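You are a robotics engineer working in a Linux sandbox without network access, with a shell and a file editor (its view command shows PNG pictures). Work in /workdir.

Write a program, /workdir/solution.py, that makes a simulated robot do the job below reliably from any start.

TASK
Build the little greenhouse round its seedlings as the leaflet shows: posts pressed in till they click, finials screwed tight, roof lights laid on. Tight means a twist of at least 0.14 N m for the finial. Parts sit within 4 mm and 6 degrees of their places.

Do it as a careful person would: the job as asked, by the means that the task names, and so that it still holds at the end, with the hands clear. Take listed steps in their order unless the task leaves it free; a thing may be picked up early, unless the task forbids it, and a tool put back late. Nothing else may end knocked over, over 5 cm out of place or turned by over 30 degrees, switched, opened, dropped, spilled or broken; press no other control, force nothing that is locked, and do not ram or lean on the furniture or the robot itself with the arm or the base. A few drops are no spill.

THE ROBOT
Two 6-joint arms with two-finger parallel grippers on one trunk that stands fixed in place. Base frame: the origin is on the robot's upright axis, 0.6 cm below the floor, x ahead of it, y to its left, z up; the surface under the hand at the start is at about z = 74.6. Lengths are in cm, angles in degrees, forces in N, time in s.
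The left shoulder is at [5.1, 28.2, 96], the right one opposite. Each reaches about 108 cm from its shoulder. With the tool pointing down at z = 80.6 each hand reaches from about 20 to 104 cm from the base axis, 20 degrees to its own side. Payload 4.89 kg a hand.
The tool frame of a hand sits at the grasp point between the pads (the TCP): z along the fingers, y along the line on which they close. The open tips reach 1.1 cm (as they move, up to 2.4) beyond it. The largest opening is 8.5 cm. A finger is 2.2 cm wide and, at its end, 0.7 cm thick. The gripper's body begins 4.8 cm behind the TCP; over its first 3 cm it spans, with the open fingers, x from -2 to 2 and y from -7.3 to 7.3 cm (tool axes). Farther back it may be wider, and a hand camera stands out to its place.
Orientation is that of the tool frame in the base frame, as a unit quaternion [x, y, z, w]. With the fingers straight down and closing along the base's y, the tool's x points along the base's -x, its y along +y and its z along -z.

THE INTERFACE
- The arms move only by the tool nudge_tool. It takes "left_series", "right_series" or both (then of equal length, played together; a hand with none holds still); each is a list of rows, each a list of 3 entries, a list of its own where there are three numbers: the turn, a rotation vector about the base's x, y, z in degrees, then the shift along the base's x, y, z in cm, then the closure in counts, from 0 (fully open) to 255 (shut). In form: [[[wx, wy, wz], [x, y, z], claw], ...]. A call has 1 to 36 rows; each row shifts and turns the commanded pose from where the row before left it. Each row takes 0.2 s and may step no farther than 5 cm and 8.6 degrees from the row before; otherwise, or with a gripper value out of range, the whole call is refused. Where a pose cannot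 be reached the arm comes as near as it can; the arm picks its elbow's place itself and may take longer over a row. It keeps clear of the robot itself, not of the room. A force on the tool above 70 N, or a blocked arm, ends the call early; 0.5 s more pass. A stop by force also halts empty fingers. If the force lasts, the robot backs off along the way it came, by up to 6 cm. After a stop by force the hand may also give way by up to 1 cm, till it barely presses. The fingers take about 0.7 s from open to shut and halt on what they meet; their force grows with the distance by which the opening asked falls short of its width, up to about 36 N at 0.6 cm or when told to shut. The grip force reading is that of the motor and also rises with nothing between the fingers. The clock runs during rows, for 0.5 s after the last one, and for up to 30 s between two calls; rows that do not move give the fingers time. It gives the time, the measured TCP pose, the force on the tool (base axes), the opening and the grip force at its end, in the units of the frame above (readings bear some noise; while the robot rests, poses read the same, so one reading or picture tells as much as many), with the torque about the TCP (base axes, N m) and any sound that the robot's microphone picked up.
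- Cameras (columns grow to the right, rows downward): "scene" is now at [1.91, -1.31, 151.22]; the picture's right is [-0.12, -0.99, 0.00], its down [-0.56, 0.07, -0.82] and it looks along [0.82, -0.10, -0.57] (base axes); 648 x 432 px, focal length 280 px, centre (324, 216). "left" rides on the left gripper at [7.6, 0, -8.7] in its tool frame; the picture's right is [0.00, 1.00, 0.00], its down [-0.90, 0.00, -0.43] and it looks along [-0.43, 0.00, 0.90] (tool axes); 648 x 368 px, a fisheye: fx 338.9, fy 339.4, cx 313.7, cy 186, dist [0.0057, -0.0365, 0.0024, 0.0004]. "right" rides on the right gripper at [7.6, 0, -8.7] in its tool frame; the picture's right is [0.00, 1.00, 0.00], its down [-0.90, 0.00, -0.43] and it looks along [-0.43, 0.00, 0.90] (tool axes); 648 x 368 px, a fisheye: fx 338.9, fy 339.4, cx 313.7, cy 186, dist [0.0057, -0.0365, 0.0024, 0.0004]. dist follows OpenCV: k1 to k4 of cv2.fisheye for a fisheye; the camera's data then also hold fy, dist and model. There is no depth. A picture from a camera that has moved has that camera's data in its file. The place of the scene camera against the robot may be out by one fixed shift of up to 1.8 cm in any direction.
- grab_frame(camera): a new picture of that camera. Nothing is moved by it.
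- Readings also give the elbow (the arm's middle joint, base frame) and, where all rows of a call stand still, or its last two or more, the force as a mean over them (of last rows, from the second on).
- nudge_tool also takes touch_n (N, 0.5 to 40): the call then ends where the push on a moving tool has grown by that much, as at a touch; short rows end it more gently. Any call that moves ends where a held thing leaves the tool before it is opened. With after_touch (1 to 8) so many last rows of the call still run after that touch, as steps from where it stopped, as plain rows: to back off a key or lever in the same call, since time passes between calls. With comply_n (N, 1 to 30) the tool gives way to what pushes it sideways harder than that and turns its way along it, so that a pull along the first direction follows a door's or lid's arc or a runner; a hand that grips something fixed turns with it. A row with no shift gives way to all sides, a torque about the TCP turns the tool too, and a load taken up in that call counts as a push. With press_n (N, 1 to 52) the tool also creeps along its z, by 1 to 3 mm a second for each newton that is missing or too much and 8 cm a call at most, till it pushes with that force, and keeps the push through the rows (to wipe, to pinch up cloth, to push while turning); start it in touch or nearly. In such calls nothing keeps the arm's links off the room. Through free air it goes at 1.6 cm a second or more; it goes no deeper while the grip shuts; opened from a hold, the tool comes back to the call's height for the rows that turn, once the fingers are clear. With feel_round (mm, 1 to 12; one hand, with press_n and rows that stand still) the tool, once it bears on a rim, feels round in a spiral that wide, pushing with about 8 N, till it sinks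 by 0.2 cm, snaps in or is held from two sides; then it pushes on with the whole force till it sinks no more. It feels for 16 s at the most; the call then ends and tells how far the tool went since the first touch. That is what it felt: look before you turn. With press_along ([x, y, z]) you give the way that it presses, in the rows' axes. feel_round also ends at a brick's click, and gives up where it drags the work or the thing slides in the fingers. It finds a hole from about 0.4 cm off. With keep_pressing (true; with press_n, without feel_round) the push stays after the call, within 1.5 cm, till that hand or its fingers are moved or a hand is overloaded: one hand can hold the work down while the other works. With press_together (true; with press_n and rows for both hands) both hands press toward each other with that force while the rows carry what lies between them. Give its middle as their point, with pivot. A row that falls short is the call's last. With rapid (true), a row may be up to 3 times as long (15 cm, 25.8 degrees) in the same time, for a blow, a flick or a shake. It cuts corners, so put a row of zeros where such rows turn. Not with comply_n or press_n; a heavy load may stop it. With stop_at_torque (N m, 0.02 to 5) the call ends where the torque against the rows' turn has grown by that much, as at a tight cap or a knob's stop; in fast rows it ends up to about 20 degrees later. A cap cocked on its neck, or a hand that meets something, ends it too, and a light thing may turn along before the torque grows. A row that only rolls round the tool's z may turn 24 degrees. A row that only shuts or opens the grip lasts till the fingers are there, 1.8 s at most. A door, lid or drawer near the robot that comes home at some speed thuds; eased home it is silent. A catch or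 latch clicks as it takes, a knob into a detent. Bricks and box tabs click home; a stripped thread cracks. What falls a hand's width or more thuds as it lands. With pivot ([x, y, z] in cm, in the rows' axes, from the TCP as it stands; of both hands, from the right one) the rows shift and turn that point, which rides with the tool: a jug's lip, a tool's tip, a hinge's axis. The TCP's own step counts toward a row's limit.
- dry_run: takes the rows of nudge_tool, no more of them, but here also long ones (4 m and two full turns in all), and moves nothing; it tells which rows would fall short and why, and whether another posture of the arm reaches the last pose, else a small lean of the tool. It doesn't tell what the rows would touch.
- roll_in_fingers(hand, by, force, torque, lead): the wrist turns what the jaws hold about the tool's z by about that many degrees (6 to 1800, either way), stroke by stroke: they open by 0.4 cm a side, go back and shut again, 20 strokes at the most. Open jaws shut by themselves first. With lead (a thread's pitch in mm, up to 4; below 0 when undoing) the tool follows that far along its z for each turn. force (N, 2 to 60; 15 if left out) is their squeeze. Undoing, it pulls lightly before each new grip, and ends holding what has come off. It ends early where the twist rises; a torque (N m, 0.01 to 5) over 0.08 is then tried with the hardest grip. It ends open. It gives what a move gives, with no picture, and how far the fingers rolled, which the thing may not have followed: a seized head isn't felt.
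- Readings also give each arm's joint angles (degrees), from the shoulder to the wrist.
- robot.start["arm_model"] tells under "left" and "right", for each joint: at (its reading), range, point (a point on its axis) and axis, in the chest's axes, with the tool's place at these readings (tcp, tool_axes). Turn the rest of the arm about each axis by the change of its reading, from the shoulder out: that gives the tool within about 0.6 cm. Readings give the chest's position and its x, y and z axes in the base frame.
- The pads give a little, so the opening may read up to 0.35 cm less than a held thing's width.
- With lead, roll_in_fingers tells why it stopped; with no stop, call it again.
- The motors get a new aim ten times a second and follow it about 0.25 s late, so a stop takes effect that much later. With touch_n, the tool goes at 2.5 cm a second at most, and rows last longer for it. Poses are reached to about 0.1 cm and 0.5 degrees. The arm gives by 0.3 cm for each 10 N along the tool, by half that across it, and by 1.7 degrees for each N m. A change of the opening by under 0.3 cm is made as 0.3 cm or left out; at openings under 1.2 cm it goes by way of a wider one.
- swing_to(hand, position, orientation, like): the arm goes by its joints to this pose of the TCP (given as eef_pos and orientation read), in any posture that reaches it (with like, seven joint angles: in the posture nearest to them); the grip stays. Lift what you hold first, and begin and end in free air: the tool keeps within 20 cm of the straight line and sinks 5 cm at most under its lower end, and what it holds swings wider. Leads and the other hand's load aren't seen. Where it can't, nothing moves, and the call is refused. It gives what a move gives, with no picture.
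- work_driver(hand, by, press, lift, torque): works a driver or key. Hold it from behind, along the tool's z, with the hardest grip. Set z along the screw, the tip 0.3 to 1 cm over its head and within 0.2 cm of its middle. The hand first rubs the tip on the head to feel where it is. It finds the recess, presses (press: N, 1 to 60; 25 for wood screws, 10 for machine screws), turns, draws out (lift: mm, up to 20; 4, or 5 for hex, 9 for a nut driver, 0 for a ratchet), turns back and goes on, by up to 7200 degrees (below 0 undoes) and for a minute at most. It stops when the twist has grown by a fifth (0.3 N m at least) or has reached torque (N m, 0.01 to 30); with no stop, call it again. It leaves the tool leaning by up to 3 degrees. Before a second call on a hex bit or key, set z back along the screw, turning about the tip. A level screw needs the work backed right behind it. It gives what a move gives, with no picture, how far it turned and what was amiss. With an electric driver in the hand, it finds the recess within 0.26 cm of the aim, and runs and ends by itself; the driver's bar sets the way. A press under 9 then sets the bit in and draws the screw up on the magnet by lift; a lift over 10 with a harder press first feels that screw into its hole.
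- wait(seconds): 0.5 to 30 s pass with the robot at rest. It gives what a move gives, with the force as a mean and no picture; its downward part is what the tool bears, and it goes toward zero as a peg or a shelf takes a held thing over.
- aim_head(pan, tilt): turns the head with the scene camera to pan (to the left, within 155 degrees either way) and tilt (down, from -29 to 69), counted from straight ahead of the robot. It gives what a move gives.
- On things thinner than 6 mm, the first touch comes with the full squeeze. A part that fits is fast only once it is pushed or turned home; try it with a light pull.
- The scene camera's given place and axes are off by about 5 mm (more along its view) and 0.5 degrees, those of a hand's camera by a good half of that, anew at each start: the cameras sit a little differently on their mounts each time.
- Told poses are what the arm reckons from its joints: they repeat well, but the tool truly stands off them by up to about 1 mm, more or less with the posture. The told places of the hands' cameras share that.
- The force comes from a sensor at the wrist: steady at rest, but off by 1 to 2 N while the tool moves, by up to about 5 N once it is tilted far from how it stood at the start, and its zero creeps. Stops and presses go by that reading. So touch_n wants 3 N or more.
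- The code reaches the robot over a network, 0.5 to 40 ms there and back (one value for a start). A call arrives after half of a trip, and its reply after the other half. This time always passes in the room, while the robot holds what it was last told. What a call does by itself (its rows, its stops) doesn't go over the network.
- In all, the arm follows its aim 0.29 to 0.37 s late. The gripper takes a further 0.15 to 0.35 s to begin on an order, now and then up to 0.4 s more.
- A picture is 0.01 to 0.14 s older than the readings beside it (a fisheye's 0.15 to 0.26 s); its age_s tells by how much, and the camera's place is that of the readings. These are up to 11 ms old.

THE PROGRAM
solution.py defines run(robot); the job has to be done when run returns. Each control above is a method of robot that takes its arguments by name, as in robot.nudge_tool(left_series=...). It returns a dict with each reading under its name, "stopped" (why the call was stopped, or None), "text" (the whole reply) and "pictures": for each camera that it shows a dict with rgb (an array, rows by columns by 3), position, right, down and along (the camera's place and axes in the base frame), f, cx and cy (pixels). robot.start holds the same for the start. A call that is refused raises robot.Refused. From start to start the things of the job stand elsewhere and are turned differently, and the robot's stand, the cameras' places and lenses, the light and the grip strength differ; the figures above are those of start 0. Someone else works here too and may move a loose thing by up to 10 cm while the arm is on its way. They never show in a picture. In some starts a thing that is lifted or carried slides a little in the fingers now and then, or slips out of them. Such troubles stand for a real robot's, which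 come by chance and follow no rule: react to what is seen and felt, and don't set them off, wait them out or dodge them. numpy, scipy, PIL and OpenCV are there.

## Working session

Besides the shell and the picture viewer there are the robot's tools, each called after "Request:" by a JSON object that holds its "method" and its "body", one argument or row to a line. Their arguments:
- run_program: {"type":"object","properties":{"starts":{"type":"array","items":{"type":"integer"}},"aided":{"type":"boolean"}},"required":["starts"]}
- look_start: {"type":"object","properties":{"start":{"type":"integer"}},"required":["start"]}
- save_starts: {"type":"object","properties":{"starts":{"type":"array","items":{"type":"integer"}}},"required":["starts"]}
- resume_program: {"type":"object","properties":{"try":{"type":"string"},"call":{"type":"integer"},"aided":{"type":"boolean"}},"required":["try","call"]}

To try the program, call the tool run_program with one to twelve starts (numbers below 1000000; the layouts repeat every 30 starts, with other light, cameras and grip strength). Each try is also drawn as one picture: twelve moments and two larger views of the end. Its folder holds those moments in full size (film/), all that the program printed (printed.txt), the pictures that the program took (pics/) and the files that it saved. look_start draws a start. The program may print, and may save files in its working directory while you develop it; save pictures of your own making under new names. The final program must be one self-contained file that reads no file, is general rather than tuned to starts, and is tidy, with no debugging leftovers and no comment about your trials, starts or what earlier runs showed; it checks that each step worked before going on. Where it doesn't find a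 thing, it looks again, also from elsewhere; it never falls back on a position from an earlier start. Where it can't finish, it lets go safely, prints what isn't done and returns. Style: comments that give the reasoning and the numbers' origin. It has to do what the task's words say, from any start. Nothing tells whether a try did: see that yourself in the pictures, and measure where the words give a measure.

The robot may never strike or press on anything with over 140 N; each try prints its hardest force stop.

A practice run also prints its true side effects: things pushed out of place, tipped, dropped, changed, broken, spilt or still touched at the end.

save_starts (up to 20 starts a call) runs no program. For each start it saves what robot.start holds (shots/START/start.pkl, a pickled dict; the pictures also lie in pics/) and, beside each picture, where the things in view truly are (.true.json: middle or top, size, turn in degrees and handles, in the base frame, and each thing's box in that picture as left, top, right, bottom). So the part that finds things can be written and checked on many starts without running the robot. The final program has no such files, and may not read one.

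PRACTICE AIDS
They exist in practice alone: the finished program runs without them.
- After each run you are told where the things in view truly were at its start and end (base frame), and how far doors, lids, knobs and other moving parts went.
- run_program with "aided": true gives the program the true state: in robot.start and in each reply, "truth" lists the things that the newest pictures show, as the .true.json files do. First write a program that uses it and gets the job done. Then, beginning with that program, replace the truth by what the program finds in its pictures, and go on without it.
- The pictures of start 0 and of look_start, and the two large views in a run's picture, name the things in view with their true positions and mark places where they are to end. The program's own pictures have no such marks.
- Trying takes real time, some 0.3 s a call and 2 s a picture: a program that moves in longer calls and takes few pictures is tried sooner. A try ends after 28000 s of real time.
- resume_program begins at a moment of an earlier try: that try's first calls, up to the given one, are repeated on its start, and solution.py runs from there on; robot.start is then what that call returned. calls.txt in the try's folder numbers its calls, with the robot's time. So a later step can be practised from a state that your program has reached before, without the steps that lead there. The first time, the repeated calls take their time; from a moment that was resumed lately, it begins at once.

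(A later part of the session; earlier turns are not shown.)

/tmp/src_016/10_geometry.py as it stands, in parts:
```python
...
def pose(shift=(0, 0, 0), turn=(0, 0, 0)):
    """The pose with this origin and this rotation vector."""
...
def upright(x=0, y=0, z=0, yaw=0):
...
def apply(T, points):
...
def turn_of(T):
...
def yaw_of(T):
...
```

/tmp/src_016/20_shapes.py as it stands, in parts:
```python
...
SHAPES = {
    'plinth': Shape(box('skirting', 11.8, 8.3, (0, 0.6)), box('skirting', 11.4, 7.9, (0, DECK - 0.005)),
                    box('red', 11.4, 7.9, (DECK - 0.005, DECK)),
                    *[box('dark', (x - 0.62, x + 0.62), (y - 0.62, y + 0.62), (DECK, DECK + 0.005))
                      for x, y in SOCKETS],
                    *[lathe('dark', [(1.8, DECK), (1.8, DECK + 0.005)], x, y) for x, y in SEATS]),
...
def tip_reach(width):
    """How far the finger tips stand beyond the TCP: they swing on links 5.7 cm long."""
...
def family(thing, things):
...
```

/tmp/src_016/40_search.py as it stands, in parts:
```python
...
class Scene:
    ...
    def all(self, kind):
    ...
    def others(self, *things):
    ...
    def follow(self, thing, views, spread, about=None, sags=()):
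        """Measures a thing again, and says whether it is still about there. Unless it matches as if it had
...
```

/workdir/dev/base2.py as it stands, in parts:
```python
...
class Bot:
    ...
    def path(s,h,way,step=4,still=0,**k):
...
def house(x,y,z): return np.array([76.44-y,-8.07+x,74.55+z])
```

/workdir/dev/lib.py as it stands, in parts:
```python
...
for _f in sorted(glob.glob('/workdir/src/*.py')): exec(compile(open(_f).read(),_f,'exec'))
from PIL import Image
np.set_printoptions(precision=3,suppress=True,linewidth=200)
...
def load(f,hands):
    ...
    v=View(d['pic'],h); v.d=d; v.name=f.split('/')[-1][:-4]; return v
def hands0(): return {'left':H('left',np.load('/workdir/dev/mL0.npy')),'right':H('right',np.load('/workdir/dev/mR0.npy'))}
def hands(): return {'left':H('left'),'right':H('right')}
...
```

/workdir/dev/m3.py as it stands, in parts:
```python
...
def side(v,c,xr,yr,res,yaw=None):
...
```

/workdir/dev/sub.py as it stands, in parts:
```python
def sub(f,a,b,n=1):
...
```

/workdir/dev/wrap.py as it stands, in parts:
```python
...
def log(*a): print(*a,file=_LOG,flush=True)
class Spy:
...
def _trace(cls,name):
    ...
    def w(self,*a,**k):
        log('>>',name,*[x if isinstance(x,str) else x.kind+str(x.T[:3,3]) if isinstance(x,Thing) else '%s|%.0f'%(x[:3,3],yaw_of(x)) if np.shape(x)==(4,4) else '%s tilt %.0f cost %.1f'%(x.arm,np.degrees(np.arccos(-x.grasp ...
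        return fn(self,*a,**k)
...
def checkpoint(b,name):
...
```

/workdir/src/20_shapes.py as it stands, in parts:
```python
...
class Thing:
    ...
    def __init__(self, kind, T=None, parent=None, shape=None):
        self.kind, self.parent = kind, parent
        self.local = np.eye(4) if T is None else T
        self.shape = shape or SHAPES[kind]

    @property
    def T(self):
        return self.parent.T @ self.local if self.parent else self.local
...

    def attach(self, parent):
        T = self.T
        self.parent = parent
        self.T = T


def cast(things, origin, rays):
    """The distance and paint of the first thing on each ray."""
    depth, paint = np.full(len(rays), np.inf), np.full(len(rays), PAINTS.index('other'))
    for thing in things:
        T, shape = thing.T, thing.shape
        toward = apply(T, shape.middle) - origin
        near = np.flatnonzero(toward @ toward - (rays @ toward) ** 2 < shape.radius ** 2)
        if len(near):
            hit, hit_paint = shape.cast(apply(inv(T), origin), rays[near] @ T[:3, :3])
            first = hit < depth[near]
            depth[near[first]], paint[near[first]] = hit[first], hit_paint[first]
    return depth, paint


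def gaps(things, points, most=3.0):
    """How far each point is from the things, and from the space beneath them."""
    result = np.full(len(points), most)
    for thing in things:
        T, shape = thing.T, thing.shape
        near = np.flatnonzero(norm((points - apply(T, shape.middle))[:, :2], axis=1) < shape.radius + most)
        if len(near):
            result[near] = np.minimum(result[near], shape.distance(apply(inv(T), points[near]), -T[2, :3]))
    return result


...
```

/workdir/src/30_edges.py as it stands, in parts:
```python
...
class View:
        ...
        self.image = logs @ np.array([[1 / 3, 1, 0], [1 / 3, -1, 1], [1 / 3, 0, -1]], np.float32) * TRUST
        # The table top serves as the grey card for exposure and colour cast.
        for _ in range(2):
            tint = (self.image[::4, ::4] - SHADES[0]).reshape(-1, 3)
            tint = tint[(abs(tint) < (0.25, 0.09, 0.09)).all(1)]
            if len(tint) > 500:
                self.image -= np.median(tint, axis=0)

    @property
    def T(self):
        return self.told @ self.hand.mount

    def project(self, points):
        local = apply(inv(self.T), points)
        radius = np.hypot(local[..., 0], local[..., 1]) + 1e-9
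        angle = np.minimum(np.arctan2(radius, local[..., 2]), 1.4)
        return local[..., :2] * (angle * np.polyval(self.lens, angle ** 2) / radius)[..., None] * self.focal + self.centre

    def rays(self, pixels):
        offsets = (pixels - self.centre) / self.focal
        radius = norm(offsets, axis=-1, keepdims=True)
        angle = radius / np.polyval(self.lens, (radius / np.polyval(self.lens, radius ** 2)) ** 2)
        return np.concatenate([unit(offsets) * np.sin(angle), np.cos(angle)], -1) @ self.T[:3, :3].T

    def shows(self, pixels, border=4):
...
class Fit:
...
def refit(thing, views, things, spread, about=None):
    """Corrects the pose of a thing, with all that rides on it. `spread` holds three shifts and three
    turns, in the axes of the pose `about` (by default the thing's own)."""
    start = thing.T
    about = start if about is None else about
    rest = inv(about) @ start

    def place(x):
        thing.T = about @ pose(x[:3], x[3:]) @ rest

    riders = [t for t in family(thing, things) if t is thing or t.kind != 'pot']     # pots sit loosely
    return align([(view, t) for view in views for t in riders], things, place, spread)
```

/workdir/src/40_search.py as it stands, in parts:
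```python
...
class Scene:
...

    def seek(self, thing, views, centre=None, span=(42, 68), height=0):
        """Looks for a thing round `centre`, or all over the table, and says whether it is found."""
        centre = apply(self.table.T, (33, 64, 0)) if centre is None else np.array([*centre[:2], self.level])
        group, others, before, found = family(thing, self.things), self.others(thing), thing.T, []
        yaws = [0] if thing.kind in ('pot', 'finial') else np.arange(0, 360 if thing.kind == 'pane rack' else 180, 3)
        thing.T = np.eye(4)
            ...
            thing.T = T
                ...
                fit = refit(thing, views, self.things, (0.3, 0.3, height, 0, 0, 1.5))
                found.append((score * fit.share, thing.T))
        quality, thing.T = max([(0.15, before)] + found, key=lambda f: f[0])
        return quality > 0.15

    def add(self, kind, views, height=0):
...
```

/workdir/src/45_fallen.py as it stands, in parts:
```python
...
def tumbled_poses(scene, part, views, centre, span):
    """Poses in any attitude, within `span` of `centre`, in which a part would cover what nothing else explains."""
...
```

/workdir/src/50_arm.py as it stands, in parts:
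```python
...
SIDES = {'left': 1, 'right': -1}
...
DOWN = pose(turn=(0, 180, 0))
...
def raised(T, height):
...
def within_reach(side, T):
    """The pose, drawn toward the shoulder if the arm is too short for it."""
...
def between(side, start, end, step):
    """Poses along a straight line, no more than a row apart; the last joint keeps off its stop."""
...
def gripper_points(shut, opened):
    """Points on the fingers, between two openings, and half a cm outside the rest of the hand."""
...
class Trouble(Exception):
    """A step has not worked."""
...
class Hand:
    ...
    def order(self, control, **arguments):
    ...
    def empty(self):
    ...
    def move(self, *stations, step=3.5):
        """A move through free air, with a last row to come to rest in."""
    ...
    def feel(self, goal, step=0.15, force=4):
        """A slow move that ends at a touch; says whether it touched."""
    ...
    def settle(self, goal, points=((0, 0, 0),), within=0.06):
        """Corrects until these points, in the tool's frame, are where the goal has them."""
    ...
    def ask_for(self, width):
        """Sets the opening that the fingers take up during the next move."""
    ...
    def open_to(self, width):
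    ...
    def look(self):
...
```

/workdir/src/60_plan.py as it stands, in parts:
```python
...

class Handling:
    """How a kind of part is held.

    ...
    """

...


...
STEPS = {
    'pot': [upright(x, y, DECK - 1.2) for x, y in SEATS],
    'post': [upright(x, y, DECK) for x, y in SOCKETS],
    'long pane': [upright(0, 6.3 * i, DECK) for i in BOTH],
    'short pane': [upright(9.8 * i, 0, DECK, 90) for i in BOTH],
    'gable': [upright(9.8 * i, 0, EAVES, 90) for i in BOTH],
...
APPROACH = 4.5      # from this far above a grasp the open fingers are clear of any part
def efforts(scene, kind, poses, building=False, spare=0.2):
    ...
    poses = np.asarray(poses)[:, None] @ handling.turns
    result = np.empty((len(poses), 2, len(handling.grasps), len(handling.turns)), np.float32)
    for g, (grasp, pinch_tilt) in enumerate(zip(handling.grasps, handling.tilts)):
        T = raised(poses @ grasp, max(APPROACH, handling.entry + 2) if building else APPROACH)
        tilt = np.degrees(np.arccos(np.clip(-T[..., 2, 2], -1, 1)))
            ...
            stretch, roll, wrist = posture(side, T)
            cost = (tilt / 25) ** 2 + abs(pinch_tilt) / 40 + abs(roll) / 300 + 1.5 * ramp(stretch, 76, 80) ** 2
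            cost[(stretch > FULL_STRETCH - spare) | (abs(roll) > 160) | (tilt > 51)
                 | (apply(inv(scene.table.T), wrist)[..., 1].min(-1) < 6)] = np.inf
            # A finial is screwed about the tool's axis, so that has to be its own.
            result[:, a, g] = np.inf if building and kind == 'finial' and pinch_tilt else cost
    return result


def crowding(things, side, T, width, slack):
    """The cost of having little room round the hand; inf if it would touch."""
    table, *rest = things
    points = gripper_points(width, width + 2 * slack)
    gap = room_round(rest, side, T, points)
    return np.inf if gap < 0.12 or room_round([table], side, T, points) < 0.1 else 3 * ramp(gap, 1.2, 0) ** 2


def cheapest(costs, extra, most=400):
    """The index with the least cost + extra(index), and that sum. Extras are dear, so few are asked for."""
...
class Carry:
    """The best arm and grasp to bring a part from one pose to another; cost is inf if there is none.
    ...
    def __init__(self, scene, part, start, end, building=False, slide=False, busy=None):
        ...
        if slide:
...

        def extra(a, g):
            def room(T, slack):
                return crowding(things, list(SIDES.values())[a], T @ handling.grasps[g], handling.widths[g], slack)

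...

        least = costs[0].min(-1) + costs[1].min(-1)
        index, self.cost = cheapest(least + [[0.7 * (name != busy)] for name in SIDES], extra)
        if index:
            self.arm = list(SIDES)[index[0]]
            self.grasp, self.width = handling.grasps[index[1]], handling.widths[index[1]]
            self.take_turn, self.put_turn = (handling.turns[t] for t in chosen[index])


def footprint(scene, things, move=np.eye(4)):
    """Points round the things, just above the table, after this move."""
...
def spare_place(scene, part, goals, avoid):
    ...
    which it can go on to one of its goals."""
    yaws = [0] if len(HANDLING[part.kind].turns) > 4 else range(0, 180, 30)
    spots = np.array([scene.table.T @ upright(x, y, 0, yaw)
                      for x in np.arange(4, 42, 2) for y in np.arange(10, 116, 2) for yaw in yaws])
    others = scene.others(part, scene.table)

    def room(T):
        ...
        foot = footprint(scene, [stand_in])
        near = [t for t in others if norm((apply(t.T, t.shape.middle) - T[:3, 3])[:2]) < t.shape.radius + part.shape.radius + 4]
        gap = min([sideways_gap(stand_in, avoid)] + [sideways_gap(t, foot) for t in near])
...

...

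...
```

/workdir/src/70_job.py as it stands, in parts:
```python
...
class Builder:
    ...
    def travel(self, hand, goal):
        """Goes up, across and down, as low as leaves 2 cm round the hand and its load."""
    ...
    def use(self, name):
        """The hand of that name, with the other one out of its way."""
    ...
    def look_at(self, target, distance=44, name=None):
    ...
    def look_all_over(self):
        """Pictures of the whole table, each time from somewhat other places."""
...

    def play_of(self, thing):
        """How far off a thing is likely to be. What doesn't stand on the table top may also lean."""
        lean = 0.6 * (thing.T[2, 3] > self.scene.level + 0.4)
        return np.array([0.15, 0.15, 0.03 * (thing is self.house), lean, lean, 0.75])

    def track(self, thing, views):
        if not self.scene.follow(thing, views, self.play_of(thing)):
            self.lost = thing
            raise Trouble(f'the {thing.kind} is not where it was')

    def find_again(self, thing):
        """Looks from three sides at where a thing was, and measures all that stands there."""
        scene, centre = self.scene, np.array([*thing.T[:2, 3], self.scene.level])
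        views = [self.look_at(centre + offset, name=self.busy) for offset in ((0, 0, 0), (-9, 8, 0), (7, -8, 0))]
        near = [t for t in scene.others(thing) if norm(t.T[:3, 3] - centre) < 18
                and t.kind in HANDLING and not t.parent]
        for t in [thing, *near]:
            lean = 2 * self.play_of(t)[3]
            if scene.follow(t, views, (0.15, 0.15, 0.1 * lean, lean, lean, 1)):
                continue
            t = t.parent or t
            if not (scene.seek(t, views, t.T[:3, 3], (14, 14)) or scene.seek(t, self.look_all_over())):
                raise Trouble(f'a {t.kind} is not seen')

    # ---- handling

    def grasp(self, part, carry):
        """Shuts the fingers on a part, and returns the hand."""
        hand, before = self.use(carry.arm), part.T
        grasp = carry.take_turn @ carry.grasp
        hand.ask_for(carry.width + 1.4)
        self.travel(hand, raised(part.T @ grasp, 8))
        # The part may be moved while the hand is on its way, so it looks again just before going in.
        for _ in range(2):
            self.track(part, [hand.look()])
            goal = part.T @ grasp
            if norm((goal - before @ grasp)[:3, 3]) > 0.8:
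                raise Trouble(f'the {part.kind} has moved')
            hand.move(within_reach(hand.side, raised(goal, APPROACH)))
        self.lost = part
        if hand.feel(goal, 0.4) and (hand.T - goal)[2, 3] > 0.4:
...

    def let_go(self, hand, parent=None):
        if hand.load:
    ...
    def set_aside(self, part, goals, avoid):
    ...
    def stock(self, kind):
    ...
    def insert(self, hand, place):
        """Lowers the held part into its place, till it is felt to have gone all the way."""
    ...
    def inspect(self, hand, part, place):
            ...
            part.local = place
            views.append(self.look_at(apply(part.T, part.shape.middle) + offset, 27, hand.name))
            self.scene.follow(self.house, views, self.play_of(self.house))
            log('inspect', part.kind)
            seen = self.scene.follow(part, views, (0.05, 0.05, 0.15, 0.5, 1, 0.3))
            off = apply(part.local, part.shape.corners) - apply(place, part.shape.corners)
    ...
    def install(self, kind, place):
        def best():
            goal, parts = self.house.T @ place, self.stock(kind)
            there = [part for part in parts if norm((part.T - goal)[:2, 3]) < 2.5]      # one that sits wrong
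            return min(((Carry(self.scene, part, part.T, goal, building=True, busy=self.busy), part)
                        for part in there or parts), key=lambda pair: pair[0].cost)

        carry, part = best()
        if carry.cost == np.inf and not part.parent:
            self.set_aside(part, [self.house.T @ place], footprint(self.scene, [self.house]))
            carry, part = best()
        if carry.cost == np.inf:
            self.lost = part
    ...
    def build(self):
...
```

```bash
cd /workdir && git init -q . 2>/dev/null; python - <<'E'
import sys,os; sys.path.insert(0,'/workdir/dev')
from sub import sub
os.rename('src/45_fallen.py','src/35_fallen.py')
sub('30','''in the axes of the pose `about` (by default the thing's own)."""
    start = thing.T
    about = start if about is None else about''','''in the axes of the pose `about` (by default the base's, at the thing's origin)."""
    start = thing.T
    about = pose(start[:3, 3]) if about is None else about''')
sub('20','''        self.shape = shape or SHAPES[kind]

''','''        self.shape = shape or SHAPES[kind]
        self.tried = []     # the arms and grasps that have been used on it

''')
sub('20','''    def attach(self, parent):''','''    @property
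    def middle(self):
        return apply(self.T, self.shape.middle)

    @property
    def toppled(self):
        return self.T[2, 2] < 0.7

    def attach(self, parent):''')
sub('20','''        T, shape = thing.T, thing.shape
        toward = apply(T, shape.middle) - origin
''','''        T, shape, toward = thing.T, thing.shape, thing.middle - origin
''')
sub('20',"points - apply(T, shape.middle)","points - thing.middle")

sub('40','''    def seek(self, thing, views, centre=None, span=(42, 68), height=0):
        """Looks for a thing round `centre`, or all over the table, and says whether it is found."""
        centre = apply(self.table.T, (33, 64, 0)) if centre is None else np.array([*centre[:2], self.level])
        group,''','''    def area(self, thing, within):
        """The middle and half sides of the patch of table round a thing; without a limit, of all of it."""
        if within:
            return np.array([*thing.middle[:2], self.level]), np.array([within, within])
        return apply(self.table.T, (33, 64, 0)), np.array([42, 68])

    def seek(self, thing, views, within=None, height=0):
        """Looks for a thing that stands upright on the table, and says whether it is found."""
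        centre, span = self.area(thing, within)
        group,''')
sub('40','''                found.append((score * fit.share, thing.T))
        quality, thing.T = max([(0.15, before)] + found, key=lambda f: f[0])
        return quality > 0.15
''','''                found.append((score * fit.share * (fit.share > 0.45), thing.T))
                log('seek', thing.kind, score, fit.share)
        quality, thing.T = max([(0.15, before)] + found, key=lambda f: f[0])
        return quality > 0.15

    def seek_fallen(self, part, views, within=None):
        """Looks for a part however it lies, and says whether it is found."""
        before, found = part.T, []
        for score, part.T in tumbled_poses(self, part, views, *self.area(part, within))[:12]:
            fit = refit(part, views, self.things, [0.3] * 3 + [25 / part.shape.radius] * 3, pose(part.middle))
            found.append((score * fit.share * (fit.share > 0.45), part.T))
            log('fallen', part.kind, score, fit.share, part.middle, part.T[:3, 2])
        quality, part.T = max([(0.1, before)] + found, key=lambda f: f[0])
        return quality > 0.1
''')

s=open('src/60_plan.py').read()
a=s.index('class Handling:'); b=s.index('SLOPE = ')
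s=s[:a]+'''class Grasp:
    """The tool's pose against a part, the part's width there, and whether it can be fitted when so held."""

    def __init__(self, T, width, tilt, builds):
        self.T, self.width, self.tilt, self.builds = T, width, tilt, builds


def pinches(low, bite, spots, tilts=(0, 10, 20, 30), rest=np.eye(4), builds=True):
    """Grasps from above, for a part that has the pose `rest` on the table.

    low:   the height that the finger tips go down to.
    bite:  how far above the tips it is pinched.
    spots: where it can be pinched: x, y, the side that the camera is on, and its width there.
    tilts: how far the hand may lean toward that side.
    """
    grasps = []
    for (x, y, yaw, width), tilt in itertools.product(spots, tilts):
        T, tip = upright(x, y, 0, yaw + 180) @ pose(turn=(0, -tilt, 0)) @ DOWN, tip_reach(width)
        # As the hand leans, a shallow pinch moves toward the pads' lower corner.
        T[:2, 3] -= T[:2, :3] @ (max(0, 1.1 - bite) * np.clip(tilt / 30, -1, 1), 0, tip - bite)
        T[2, 3] = low + abs(T[2, :3]) @ (1.1, 0, tip)
        grasps.append(Grasp(inv(rest) @ T, width, tilt, builds))
    return grasps


class Handling:
    """How a kind of part is held.

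    folds: how many turns about its upright leave it looking the same.
    entry: how far it slides down into its place.
    """

    def __init__(self, folds, entry, grasps):
        self.entry, self.grasps, self.rests = entry, grasps, []
        self.turns = np.array([upright(yaw=360 * k / folds) for k in range(folds)])

    def lying(self, rest, low, bite, width, builds):
        """Adds how it lies when toppled, top toward -x. The hand leans that way to take it, and the
        other way to stand it up; held from straight above it can only be turned round."""
        self.rests = [upright(yaw=yaw) @ rest for yaw in range(0, 360, 45)]
        self.grasps += (pinches(low, bite, [(0, 0, 0, width)], (-40, -50), rest, builds)
                        + pinches(low, bite, [(0, 0, yaw, width) for yaw in (0, 180)], (0, 25), rest, False))
        return self


# Long parts are pinched off their middle, so that the camera, 7.7 cm to the side, sees one end go in.
FAR = (0, 10, 20, 30, 40, 50)           # leaning brings the wrist nearer
ENDWAYS = (0, -10, -18, -25, 10)        # leaning further the other way would hide that end
HANDLING = {
    'plinth': Handling(2, 0, pinches(1.5, 0.5, [(6, 0, yaw, 2) for yaw in (0, 180)] + [
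        (9.6, y, yaw, 3.6) for y in (-2.8, 2.8) for yaw in (90, 270)], (0, 10, 20))),
    'pot': Handling(24, 1.2, pinches(2.2, 1.2, [(0, 0, 0, 4.22)], FAR)).lying(
        pose((3.45, 0, 1.47), (0, -79, 0)), 0.7, 1.1, 4.22, True),
    'post': Handling(4, 1.2, pinches(7, 1.5, [(0, 0, 0, 1.8)])).lying(
        pose((8, 0, 0.9), (0, -90, 0)), 0.2, 0.6, 1.8, True),
    'long pane': Handling(2, 10, pinches(7, 1.5, [(5.75, 0, 0, 0.4)], ENDWAYS)),
    'short pane': Handling(2, 10, pinches(7, 1.5, [(2.25, 0, 0, 0.4)], ENDWAYS)),
    'gable': Handling(2, 0.8, pinches(1.4, 1.4, [(1.5, 0, 0, 1.8)])).lying(
        pose((6.35, 0, 0.9), (0, -90, 0)) @ upright(yaw=90), 0.2, 0.6, 0.6, False),     # by its stud
    'beam': Handling(2, 1.9, pinches(0.15, 0.4, [(3.2, 0, 0, 2.4)])),
    # A finial is screwed about the tool's axis, so that has to be its own.
    'finial': Handling(24, 0.9, pinches(0.15, 0.45, [(0, 0, 0, 2.2)], FAR[:1])
                       + pinches(0.15, 0.45, [(0, 0, 0, 2.2)], FAR[1:], builds=False)).lying(
        pose((0.5, 0, 1.08), (0, -90, 0)), 0.3, 0.6, 2.2, False),
    'roof light': Handling(2, 1.2, pinches(1.38, 0.65, [(0, 0, yaw, 1.47) for yaw in range(0, 180, 30)], FAR)),
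}
'''+s[b:]
open('src/60_plan.py','w').write(s)
sub('60','''    for g, (grasp, pinch_tilt) in enumerate(zip(handling.grasps, handling.tilts)):
        T = raised(poses @ grasp, max''','''    for g, grasp in enumerate(handling.grasps):
        if building and not grasp.builds:
            continue
        T = raised(poses @ grasp.T, max''')
sub('60',"result = np.empty((len(poses), 2, len(handling.grasps), len(handling.turns)), np.float32)","result = np.full((len(poses), 2, len(handling.grasps), len(handling.turns)), np.inf, np.float32)")
sub('60',"abs(pinch_tilt) / 40","abs(grasp.tilt) / 40")
sub('60','''            # A finial is screwed about the tool's axis, so that has to be its own.
            result[:, a, g] = np.inf if building and kind == 'finial' and pinch_tilt else cost
''','''            result[:, a, g] = cost
''')
sub('60','''def crowding(things, side, T, width, slack):''','''def crowding(things, side, place, grasp, slack):''')
sub('60','''    points = gripper_points(width, width + 2 * slack)
''','''    T, points = place @ grasp.T, gripper_points(grasp.width, grasp.width + 2 * slack)
''')
sub('60',"T @ handling.grasps[g], handling.widths[g], slack)","T, handling.grasps[g], slack)")
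sub('60','''        index, self.cost = cheapest(least + [[0.7 * (name != busy)] for name in SIDES], extra)
        if index:
            self.arm = list(SIDES)[index[0]]
            self.grasp, self.width = handling.grasps[index[1]], handling.widths[index[1]]
            self.take_turn, self.put_turn = (handling.turns[t] for t in chosen[index])
''','''        # Changing arms takes time, and what has been tried already may fail in the same way again.
        dislike = [[0.7 * (name != busy) + part.tried.count((a, g)) for g in range(len(handling.grasps))]
                   for a, name in enumerate(SIDES)]
        self.choice, self.cost = cheapest(least + dislike, extra)
        if self.choice:
            self.arm, self.grasp = list(SIDES)[self.choice[0]], handling.grasps[self.choice[1]]
            self.take_turn, self.put_turn = (handling.turns[t] for t in chosen[self.choice])
''')
sub('60','''    yaws = [0] if len(HANDLING[part.kind].turns) > 4 else range(0, 180, 30)
    spots = np.array([scene.table.T @ upright(x, y, 0, yaw)
                      for x in np.arange(4, 42, 2) for y in np.arange(10, 116, 2) for yaw in yaws])
''','''    handling, racked = HANDLING[part.kind], part.kind == 'post' or 'pane' in part.kind
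    standing = [upright(yaw=yaw) for yaw in range(0, 360 // len(handling.turns), 30)]
    spots = np.array([scene.table.T @ upright(x, y) @ rest for x in np.arange(4, 42, 2) for y in np.arange(10, 116, 2)
                      for rest in standing * (not racked) + handling.rests * bool(racked or part.toppled)])
    if not len(spots):
        return None
''')
sub('60',"norm((apply(t.T, t.shape.middle) - T[:3, 3])[:2])","norm((t.middle - stand_in.middle)[:2])")

s=open('src/70_job.py').read()
a=s.index('    def play_of('); b=s.index('    def let_go(')
s=s[:a]+'''    def play_of(self, thing):
        """How far off a thing is likely to be. What doesn't stand on the table top may also lean."""
        lean = 0.6 * bool(thing.parent or thing.T[2, 3] > self.scene.level + 0.4)
        return np.array([0.15, 0.15, 0.03 * (thing is self.house), lean, lean, 0.75])

    def track(self, thing, views):
        if not self.scene.follow(thing, views, self.play_of(thing)):
            self.lost = thing
            raise Trouble(f'the {thing.kind} is not where it was')

    def look_round(self, thing, distance):
        centre = self.scene.area(thing, 1)[0]
        return [self.look_at(centre + (x * distance, y, 0), distance, self.busy) for x, y in ((0, 0), (-0.2, 12), (0.15, -12))]

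    def search(self, thing, views):
        """Looks for a thing near where it was, then all over the table; a closer look has to bear out the find."""
        scene, before = self.scene, thing.T
        for within in (18, None):
            for seek in (scene.seek, scene.seek_fallen)[:1 + (thing.kind in STEPS)]:
                if seek(thing, views, within) and seek(thing, self.look_round(thing, 24 + thing.shape.radius), 3):
                    return True
                thing.T = before
            views = within and self.look_all_over()

    def find_again(self, thing):
        """Looks from three sides at where a thing was, and measures all that stands there."""
        scene, views = self.scene, self.look_round(thing, 44)
        near = [t for t in scene.others(thing) if norm((t.middle - thing.middle)[:2]) < 18
                and t.kind in HANDLING and t.parent is not self.house]

        def gone(t):
            lean = 2 * self.play_of(t)[3]
            return not scene.follow(t, views, (0.15, 0.15, 0 if t.parent else 0.1 * lean, lean, lean, 1))

        missing = [t for t in [*near, thing] if gone(t)]
        for rack in {t.parent for t in missing} - {None}:
            if all(t in missing for t in family(rack, scene.things)[1:]) and self.search(rack, views):
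                missing = [t for t in missing if t.parent is not rack]
        for t in missing:
            t.attach(None)
            if not self.search(t, views):
                raise Trouble(f'a {t.kind} is not seen')

    # ---- handling

    def grasp(self, part, carry):
        """Shuts the fingers on a part, and returns the hand."""
        hand, grasp, width = self.use(carry.arm), carry.take_turn @ carry.grasp.T, carry.grasp.width
        before = part.T @ grasp
        way_out = -before[:3, 2] if part.toppled else part.T[:3, 2]
        hand.ask_for(width + 1.4)
        self.travel(hand, pose(8 * way_out) @ before)
        # The part may be moved while the hand is on its way, so it looks again just before going in.
        for _ in range(2):
            self.track(part, [hand.look()])
            goal = part.T @ grasp
            if norm((goal - before)[:3, 3]) > 0.8:
                raise Trouble(f'the {part.kind} has moved')
            hand.move(within_reach(hand.side, pose(APPROACH * way_out) @ goal))
        self.lost = part
        part.tried.append(carry.choice)
        if not hand.feel(goal, 0.4):
            hand.settle(goal, within=0.08)
        if norm((hand.T - goal)[:3, 3]) > 0.5:
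            hand.move(pose(4 * way_out) @ hand.T)
            raise Trouble(f'the arm meets something on its way to the {part.kind}')
        hand.open_to(0)
        if abs(hand.width - width) > min(0.35, width / 2):
            self.let_go(hand)
            raise Trouble(f'the fingers have missed the {part.kind}')
        self.lost = None
        return hand

    def pick_up(self, part, carry):
        hand = self.grasp(part, carry)
        start, rack = hand.origin = part.T @ carry.take_turn, part.parent
        # The pads centre the part between them and square it with their faces.
        off = inv(hand.T) @ start @ carry.grasp.T
        part.parent, hand.load = hand, part
        part.local = hand.grip = pose(off[:3, 3] * (1, 0, 1), turn_of(off) * (0, 1, 0)) @ inv(carry.grasp.T)
        # A part that leans in its rack is straightened, or it would jam there and take the rack along.
        straight = upright(*part.T[:3, 3], yaw_of(part.T)) @ inv(part.local) if rack else hand.T
        # A pane that sits wrong in the house has to be drawn out of its grooves.
        lift = APPROACH if rack else max(APPROACH, HANDLING[part.kind].entry + 1)
        hand.move(straight, within_reach(hand.side, raised(straight, lift)), step=1.5)
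        return hand

'''+s[b:]
open('src/70_job.py','w').write(s)
sub('70',"self.look_at(apply(part.T, part.shape.middle) + offset","self.look_at(part.middle + offset")
sub('70',"(0.05, 0.05, 0.15, 0.5, 1, 0.3))","(0.05, 0.05, 0.15, 0.5, 1, 0.3), part.T)")
sub('70','''            there = [part for part in parts if norm((part.T - goal)[:2, 3]) < 2.5]      # one that sits wrong
            return min(((Carry(self.scene, part, part.T, goal, building=True, busy=self.busy), part)
                        for part in there or parts), key=lambda pair: pair[0].cost)

        carry, part = best()
        if carry.cost == np.inf and not part.parent:
            self.set_aside(part, [self.house.T @ place], footprint(self.scene, [self.house]))
            carry, part = best()
''','''            astray = [part for part in parts if part.toppled or norm((part.T - goal)[:2, 3]) < 2.5]
            return min(((Carry(self.scene, part, part.T, goal, building=True, busy=self.busy), part)
                        for part in astray or parts), key=lambda pair: pair[0].cost)

        carry, part = best()
        for _ in range(3):      # to turn it round, to stand it up, and to bring it nearer
            if carry.cost == np.inf and not part.parent:
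                self.set_aside(part, [self.house.T @ place], footprint(self.scene, [self.house]))
                carry, part = best()
''')
E
rm -rf .git
cat > dev/e6.py <<'E'
# drop test: parts are let fall on purpose, then have to be found and fitted
_run=run; _print=print
def print(*a,**k):
    if 'file' not in k: log('!!',*a)
    else: _print(*a,**k)
_R=None; _ARM=[None]; _done={}
_pers=Builder.persist
def _p(self,step,*a):
    checkpoint(self,step.__name__)
    try: return _pers(self,step,*a)
    except GivenUp:
        if not a or not isinstance(a[0],str) or a[0] not in SKIP: raise
        h=self.hands[self.busy]
        if h.load: raise
        bad=[t for t in self.stock(a[0]) if t in _done]
        log('!! SKIPPED',a[0],len(bad)); self.lost=None
        for t in bad: t.kind='junk '+t.kind
Builder.persist=_p
_pick=Builder.pick_up
def _pk2(self,part,carry):
    hand=_pick(self,part,carry)
    if part not in _done and _R.random()<DROPS.get(part.kind,0):
        _done[part]=1; _ARM[0]=hand
        if _R.random()<LOW: _drop(hand,[raised(hand.T,-1)]*3,1)
    return hand
Builder.pick_up=_pk2
def _drop(hand,way,k):
    _ARM[0]=None; way=way[:k+2]; c=int(255*(1-(hand.width+1.2)/8.5))
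    rows=[[turn_of(b@inv(a)).tolist(),(b-a)[:3,3].tolist(),255 if i<k else c] for i,(a,b) in enumerate(zip([hand.T,*way],way))]
    hand.order('nudge_tool',**{hand.name+'_series':rows}); log('!! DROPPED',hand.load.kind,'from',hand.load.T[:3,3])
    hand.order('nudge_tool',**{hand.name+'_series':[[[0,0,0],[0,0,2],c]]*2+[[[0,0,0],[0,0,0],255]]})
    raise Trouble('slipped out')
_mv=Hand.move
def _mv2(self,*st,step=3.5):
    if _ARM[0] is self:
        way=[T for a,b in zip([self.T,*st],st) for T in between(self.side,a,b,step)]
        _drop(self,way,int(_R.integers(0,max(1,int(len(way)*.7)))))
    return _mv(self,*st,step=step)
Hand.move=_mv2
_fa=Builder.find_again
def _fa2(self,thing):
    try: _fa(self,thing)
    finally:
        N={'pot':'potted','post':'corner','beam':'ridge','plinth':'greenh'}.get(thing.kind,thing.kind)
        tr=[t for t in self.hands['left'].robot.truth or [] if t['name'].startswith(N)]
        t=min(tr,key=lambda t:norm(thing.middle-t['centre']),default=None)
        log('!! FOUND',thing.kind,thing.middle-(0,0,self.scene.level),'tilt %.0f'%np.degrees(np.arccos(thing.T[2,2]*.999999)),*(('err',thing.middle-t['centre'],'true',t['tilt']) if t else ()))
Builder.find_again=_fa2
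def run(robot):
    global _R
    _R=np.random.default_rng(int(1e4*abs(np.sum(robot.start['left_eef_pos'])))+SEED)
    _run(Spy(robot))
E
cat > dev/drop.sh <<'E'
#!/bin/bash
# drop.sh "python settings"
(cat /workdir/dev/e6.py; echo "$1") > /tmp/e6.py; python /workdir/dev/build.py /tmp/e6.py
E
chmod +x dev/drop.sh
dev/drop.sh "SEED=0; LOW=.3; DROPS={'pot':.8,'post':1}; SKIP=('pot','post')
_bi=Builder.__init__
def _b(self,robot):
    _bi(self,robot); self.to_do={k:v for k,v in self.to_do.items() if k in SKIP}
Builder.__init__=_b"; grep -n "^def log\|^log" dev/lib.py; sed -i 's/^from PIL import Image/from PIL import Image\ndef log(*a): pass/' dev/lib.py; sed -i "s/^def tl(c,k).*/def tl(c,k): return '%s%d'%(c.arm[0],c.grasp.tilt)/" dev/t9.py; python dev/t9.py 16 1
```

```text
== 16 site (0,0|-0) [] 1s pot:l0/1 l0/1 r0/2 r20/4 l30/6 post:l10/2 l0/1 l0/1 l0/1 long pane:l0/2 l0/2 short pane:l0/1 l0/1 gable:l0/2 l0/2 beam:l0/1 finial:l0/3 l0/2 roof light:r0/2 relay (-20,4|23)r50/9 9s
== 1 site (-2,2|15) [] 3s pot:r0/1 r0/1 r0/2 r10/2 r-40/9 post:l10/3 l0/1 l0/1 l0/1 long pane:RACK ('(-3,-1|0)', []) l0/2 l0/2 short pane:l0/2 l0/1 gable:r0/1 l0/1 beam:l0/3 finial:r0/3 l0/2 roof light:r0/2 r40/7 5s
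```

```bash
cd /workdir && sed -i 's/np.degrees(np.arccos(-x.grasp\[2,2\]))/x.grasp.tilt/' dev/wrap.py && cat >> dev/e6.py <<'E'
_bi=Builder.__init__
def _b(self,robot):
    _bi(self,robot); self.to_do={k:v for k,v in self.to_do.items() if k in SKIP or not ONLY}
Builder.__init__=_b
E
dev/drop.sh "SEED=0; LOW=.3; DROPS={'pot':.8,'post':1}; SKIP=('pot','post'); ONLY=True"
```

```text
(no output)
```

Request:
{"method": "run_program", "body": {
  "starts": [1,5,9,14],
  "aided": true
}}

```text
start 1: the program crashed; ended at 935 s after 428 calls; force stops 0; side effects: none; picture: runs/017_start1/film.png
truly, at the start (base frame, cm): greenhouse plinth middle [81.3, 4.5, 75.7], turned 79.0 degrees; potted seedling middle [74.7, -31.5, 77.6], turned 81.0 degrees; potted seedling middle [107.3, -26.4, 77.6], turned 137.0 degrees; potted seedling middle [66.3, -29.9, 77.6], turned -126.0 degrees; potted seedling middle [69.4, -21.8, 77.6], turned -159.0 degrees; potted seedling middle [78.9, -40.1, 77.6], turned 88.0 degrees; long pane middle [97.6, 33.7, 80.1], turned -84.0 degrees; short pane middle [88.6, 32.7, 80.1], turned -84.0 degrees; long pane middle [93.1, 33.2, 80.1], turned -84.0 degrees; short pane middle [84.2, 32.2, 80.1], turned -84.0 degrees; gable middle [89.1, 46.1, 77.8], turned -82.0 degrees; roof light middle [85.8, -27.7, 75.9], turned -88.0 degrees; gable middle [61.9, 9.2, 77.8], turned 10.0 degrees; roof light middle [94.5, -24.2, 75.9], turned -90.0 degrees; ridge beam middle [66.9, 0.2, 75.0], turned -88.0 degrees; corner post middle [74.1, 36.9, 81.1], turned -90.0 degrees
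truly, at the end (base frame, cm): greenhouse plinth middle [79.1, 6.4, 75.7], turned 93.0 degrees; potted seedling middle [68.9, -12.4, 76.7], turned -49.0 degrees; potted seedling middle [104.6, -4.4, 76.7], turned -47.0 degrees; potted seedling middle [80.1, -33.1, 76.7], turned -135.0 degrees; potted seedling middle [69.3, -21.9, 77.6], turned -154.0 degrees; potted seedling middle [76.9, -11.2, 76.7], turned 33.0 degrees; long pane middle [97.6, 33.7, 80.1], turned -84.0 degrees; short pane middle [88.6, 32.7, 80.1], turned -84.0 degrees; long pane middle [93.1, 33.2, 80.1], turned -84.0 degrees; short pane middle [84.2, 32.2, 80.1], turned -84.0 degrees; gable middle [89.1, 46.1, 77.8], turned -82.0 degrees; roof light middle [85.8, -28.0, 75.9], turned -91.0 degrees; gable middle [61.9, 9.2, 77.8], turned 10.0 degrees; roof light middle [94.5, -24.2, 75.9], turned -90.0 degrees; ridge beam middle [66.8, 0.4, 75.0], turned -89.0 degrees; corner post middle [74.1, 36.9, 81.1], turned -90.0 degrees
Traceback (most recent call last):
  File "solution.py", line 1684, in run
    _run(Spy(robot))
    ~~~~^^^^^^^^^^^^
  File "solution.py", line 1573, in run
    builder.build()
    ~~~~~~~~~~~~~^^
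  File "solution.py", line 1548, in build
    self.persist(self.install, kind, places[0])
    ~~~~~~~~~~~~^^^^^^^^^^^^^^^^^^^^^^^^^^^^^^^
  File "solution.py", line 1642, in _p
    try: return _pers(self,step,*a)
                ~~~~~^^^^^^^^^^^^^^
  File "solution.py", line 1328, in persist
    return step(*args)
  File "solution.py", line 1619, in w
    return fn(self,*a,**k)
  File "solution.py", line 1518, in install
    carry, part = best()
                  ~~~~^^
  File "solution.py", line 1515, in best
    return min(((Carry(self.scene, part, part.T, goal, building=True, busy=self.busy), part)
ValueError: min() iterable argument is empty

start 5: the program crashed; ended at 594 s after 211 calls; force stops 0; side effects: none; picture: runs/017_start5/film.png
truly, at the start (base frame, cm): greenhouse plinth middle [78.4, -4.2, 74.7], turned -85.0 degrees; potted seedling middle [101.0, -37.9, 76.6], turned -168.0 degrees; potted seedling middle [94.6, -50.1, 76.6], turned 172.0 degrees; potted seedling middle [74.4, -32.7, 76.6], turned 115.0 degrees; potted seedling middle [74.2, -50.2, 76.6], turned -32.0 degrees; potted seedling middle [66.0, -22.6, 76.6], turned -147.0 degrees; long pane middle [94.7, 24.0, 79.0], turned -89.0 degrees; short pane middle [85.7, 23.9, 79.0], turned -89.0 degrees; long pane middle [90.2, 23.9, 79.0], turned -89.0 degrees; short pane middle [81.2, 23.9, 79.0], turned -89.0 degrees; gable middle [58.2, 33.4, 76.8], turned 8.0 degrees; roof light middle [87.6, -35.2, 74.9], turned -86.0 degrees; gable middle [66.6, 17.5, 76.8], turned -170.0 degrees; roof light middle [98.5, -17.0, 74.9], turned 91.0 degrees; ridge beam middle [63.9, -6.3, 74.0], turned -84.0 degrees; corner post middle [71.8, 33.7, 80.1], turned -85.0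 degrees
truly, at the end (base frame, cm): greenhouse plinth middle [78.4, -4.2, 74.7], turned -85.0 degrees; potted seedling middle [93.5, -26.2, 75.6], turned 161.0 degrees; potted seedling middle [80.6, -35.6, 75.6], turned -83.0 degrees; potted seedling middle [79.7, -31.2, 76.6], turned 109.0 degrees; potted seedling middle [78.4, -4.1, 77.8], turned 5.0 degrees; potted seedling middle [81.7, -10.0, 77.8], turned -171.0 degrees; long pane middle [94.7, 24.0, 79.0], turned -89.0 degrees; short pane middle [85.7, 23.9, 79.0], turned -89.0 degrees; long pane middle [90.2, 23.9, 79.0], turned -89.0 degrees; short pane middle [81.2, 23.9, 79.0], turned -89.0 degrees; gable middle [58.2, 33.4, 76.8], turned 8.0 degrees; roof light middle [87.3, -35.5, 74.9], turned -83.0 degrees; gable middle [66.6, 17.5, 76.8], turned -170.0 degrees; roof light middle [98.9, -17.0, 74.9], turned 93.0 degrees; ridge beam middle [63.9, -6.3, 74.0], turned -84.0 degrees; corner post middle [71.8, 33.7, 80.1], turned -85.0 degrees
Traceback (most recent call last):
  File "solution.py", line 1684, in run
    _run(Spy(robot))
    ~~~~^^^^^^^^^^^^
  File "solution.py", line 1573, in run
    builder.build()
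    ~~~~~~~~~~~~~^^
  File "solution.py", line 1548, in build
    self.persist(self.install, kind, places[0])
    ~~~~~~~~~~~~^^^^^^^^^^^^^^^^^^^^^^^^^^^^^^^
  File "solution.py", line 1642, in _p
    try: return _pers(self,step,*a)
                ~~~~~^^^^^^^^^^^^^^
  File "solution.py", line 1328, in persist
    return step(*args)
  File "solution.py", line 1619, in w
    return fn(self,*a,**k)
  File "solution.py", line 1518, in install
    carry, part = best()
                  ~~~~^^
  File "solution.py", line 1515, in best
    return min(((Carry(self.scene, part, part.T, goal, building=True, busy=self.busy), part)
ValueError: min() iterable argument is empty

start 9: the program crashed; ended at 438 s after 204 calls; force stops 0; side effects: none; picture: runs/017_start9/film.png
truly, at the start (base frame, cm): greenhouse plinth middle [81.5, 1.9, 75.5], turned -85.0 degrees; potted seedling middle [69.4, -38.1, 77.4], turned -20.0 degrees; potted seedling middle [63.9, -11.9, 77.4], turned -10.0 degrees; potted seedling middle [83.1, -16.4, 77.4], turned 90.0 degrees; potted seedling middle [61.3, -24.6, 77.4], turned -12.0 degrees; potted seedling middle [60.6, -42.2, 77.4], turned 157.0 degrees; long pane middle [98.4, 28.8, 79.8], turned -86.0 degrees; short pane middle [89.5, 28.2, 79.8], turned -86.0 degrees; long pane middle [94.0, 28.5, 79.8], turned -86.0 degrees; short pane middle [85.0, 27.9, 79.8], turned -86.0 degrees; gable middle [72.0, 40.1, 77.5], turned -87.0 degrees; roof light middle [78.7, -34.7, 75.7], turned -99.0 degrees; gable middle [71.4, 26.5, 77.5], turned 0.0 degrees; roof light middle [97.9, -38.6, 75.7], turned -130.0 degrees; ridge beam middle [67.1, 3.6, 74.8], turned 77.0 degrees; corner post middle [77.6, 34.0, 80.9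], turned -93.0 degrees
truly, at the end (base frame, cm): greenhouse plinth middle [81.5, 1.9, 75.5], turned -85.0 degrees; potted seedling middle [73.7, -24.3, 77.4], turned -17.0 degrees; potted seedling middle [81.5, 1.9, 78.6], turned -7.0 degrees; potted seedling middle [84.7, -3.9, 78.6], turned -91.0 degrees; potted seedling middle [63.2, -32.1, 77.4], turned -2.0 degrees; potted seedling middle [64.6, -25.6, 76.4], turned -122.0 degrees; long pane middle [98.4, 28.8, 79.8], turned -86.0 degrees; short pane middle [89.5, 28.2, 79.8], turned -86.0 degrees; long pane middle [94.0, 28.5, 79.8], turned -86.0 degrees; short pane middle [85.0, 27.9, 79.8], turned -86.0 degrees; gable middle [72.0, 40.1, 77.5], turned -87.0 degrees; roof light middle [78.7, -34.7, 75.7], turned -99.0 degrees; gable middle [71.4, 26.5, 77.5], turned 0.0 degrees; roof light middle [97.9, -38.6, 75.7], turned -130.0 degrees; ridge beam middle [67.1, 3.6, 74.8], turned 77.0 degrees; corner post middle [77.6, 34.0, 80.9], turned -93.0 degrees
Traceback (most recent call last):
  File "solution.py", line 1684, in run
    _run(Spy(robot))
    ~~~~^^^^^^^^^^^^
  File "solution.py", line 1573, in run
    builder.build()
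    ~~~~~~~~~~~~~^^
  File "solution.py", line 1548, in build
    self.persist(self.install, kind, places[0])
    ~~~~~~~~~~~~^^^^^^^^^^^^^^^^^^^^^^^^^^^^^^^
  File "solution.py", line 1642, in _p
    try: return _pers(self,step,*a)
                ~~~~~^^^^^^^^^^^^^^
  File "solution.py", line 1328, in persist
    return step(*args)
  File "solution.py", line 1619, in w
    return fn(self,*a,**k)
  File "solution.py", line 1518, in install
    carry, part = best()
                  ~~~~^^
  File "solution.py", line 1515, in best
    return min(((Carry(self.scene, part, part.T, goal, building=True, busy=self.busy), part)
ValueError: min() iterable argument is empty

start 14: the program crashed; ended at 612 s after 258 calls; force stops 0; side effects: none; picture: runs/017_start14/film.png
truly, at the start (base frame, cm): greenhouse plinth middle [80.1, 5.1, 75.4], turned 110.0 degrees; potted seedling middle [74.6, -14.6, 77.3], turned -178.0 degrees; potted seedling middle [68.7, -19.7, 77.3], turned 10.0 degrees; potted seedling middle [68.0, -28.6, 77.3], turned -15.0 degrees; potted seedling middle [67.6, -43.2, 77.3], turned 177.0 degrees; potted seedling middle [92.8, -14.4, 77.3], turned -93.0 degrees; long pane middle [95.4, 33.1, 79.7], turned -88.0 degrees; short pane middle [86.4, 32.7, 79.7], turned -88.0 degrees; long pane middle [90.9, 32.9, 79.7], turned -88.0 degrees; short pane middle [81.9, 32.5, 79.7], turned -88.0 degrees; gable middle [60.8, 42.0, 77.5], turned -1.0 degrees; roof light middle [83.6, -23.6, 75.6], turned -82.0 degrees; gable middle [65.7, 30.9, 77.5], turned 7.0 degrees; roof light middle [95.3, -29.6, 75.6], turned 92.0 degrees; ridge beam middle [63.6, 4.6, 74.7], turned -78.0 degrees; corner post middle [74.9, 40.1, 80.8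], turned -87.0 degrees
truly, at the end (base frame, cm): greenhouse plinth middle [77.4, 7.1, 75.4], turned 102.0 degrees; potted seedling middle [76.0, 0.7, 78.5], turned 131.0 degrees; potted seedling middle [76.3, -7.2, 76.3], turned -59.0 degrees; potted seedling middle [68.1, -28.4, 77.3], turned -9.0 degrees; potted seedling middle [73.8, -27.5, 76.3], turned -171.0 degrees; potted seedling middle [78.9, 13.6, 78.5], turned -76.0 degrees; long pane middle [95.4, 33.1, 79.7], turned -88.0 degrees; short pane middle [86.4, 32.7, 79.7], turned -88.0 degrees; long pane middle [90.9, 32.9, 79.7], turned -88.0 degrees; short pane middle [81.9, 32.5, 79.7], turned -88.0 degrees; gable middle [60.8, 42.0, 77.5], turned -1.0 degrees; roof light middle [83.6, -23.6, 75.6], turned -82.0 degrees; gable middle [65.7, 30.9, 77.5], turned 7.0 degrees; roof light middle [95.3, -29.6, 75.6], turned 92.0 degrees; ridge beam middle [63.6, 4.6, 74.7], turned -78.0 degrees; corner post middle [74.9, 40.1, 80.8], turned -87.0 degrees
Traceback (most recent call last):
  File "solution.py", line 1684, in run
    _run(Spy(robot))
    ~~~~^^^^^^^^^^^^
  File "solution.py", line 1573, in run
    builder.build()
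    ~~~~~~~~~~~~~^^
  File "solution.py", line 1548, in build
    self.persist(self.install, kind, places[0])
    ~~~~~~~~~~~~^^^^^^^^^^^^^^^^^^^^^^^^^^^^^^^
  File "solution.py", line 1642, in _p
    try: return _pers(self,step,*a)
                ~~~~~^^^^^^^^^^^^^^
  File "solution.py", line 1328, in persist
    return step(*args)
  File "solution.py", line 1619, in w
    return fn(self,*a,**k)
  File "solution.py", line 1518, in install
    carry, part = best()
                  ~~~~^^
  File "solution.py", line 1515, in best
    return min(((Carry(self.scene, part, part.T, goal, building=True, busy=self.busy), part)
ValueError: min() iterable argument is empty
```

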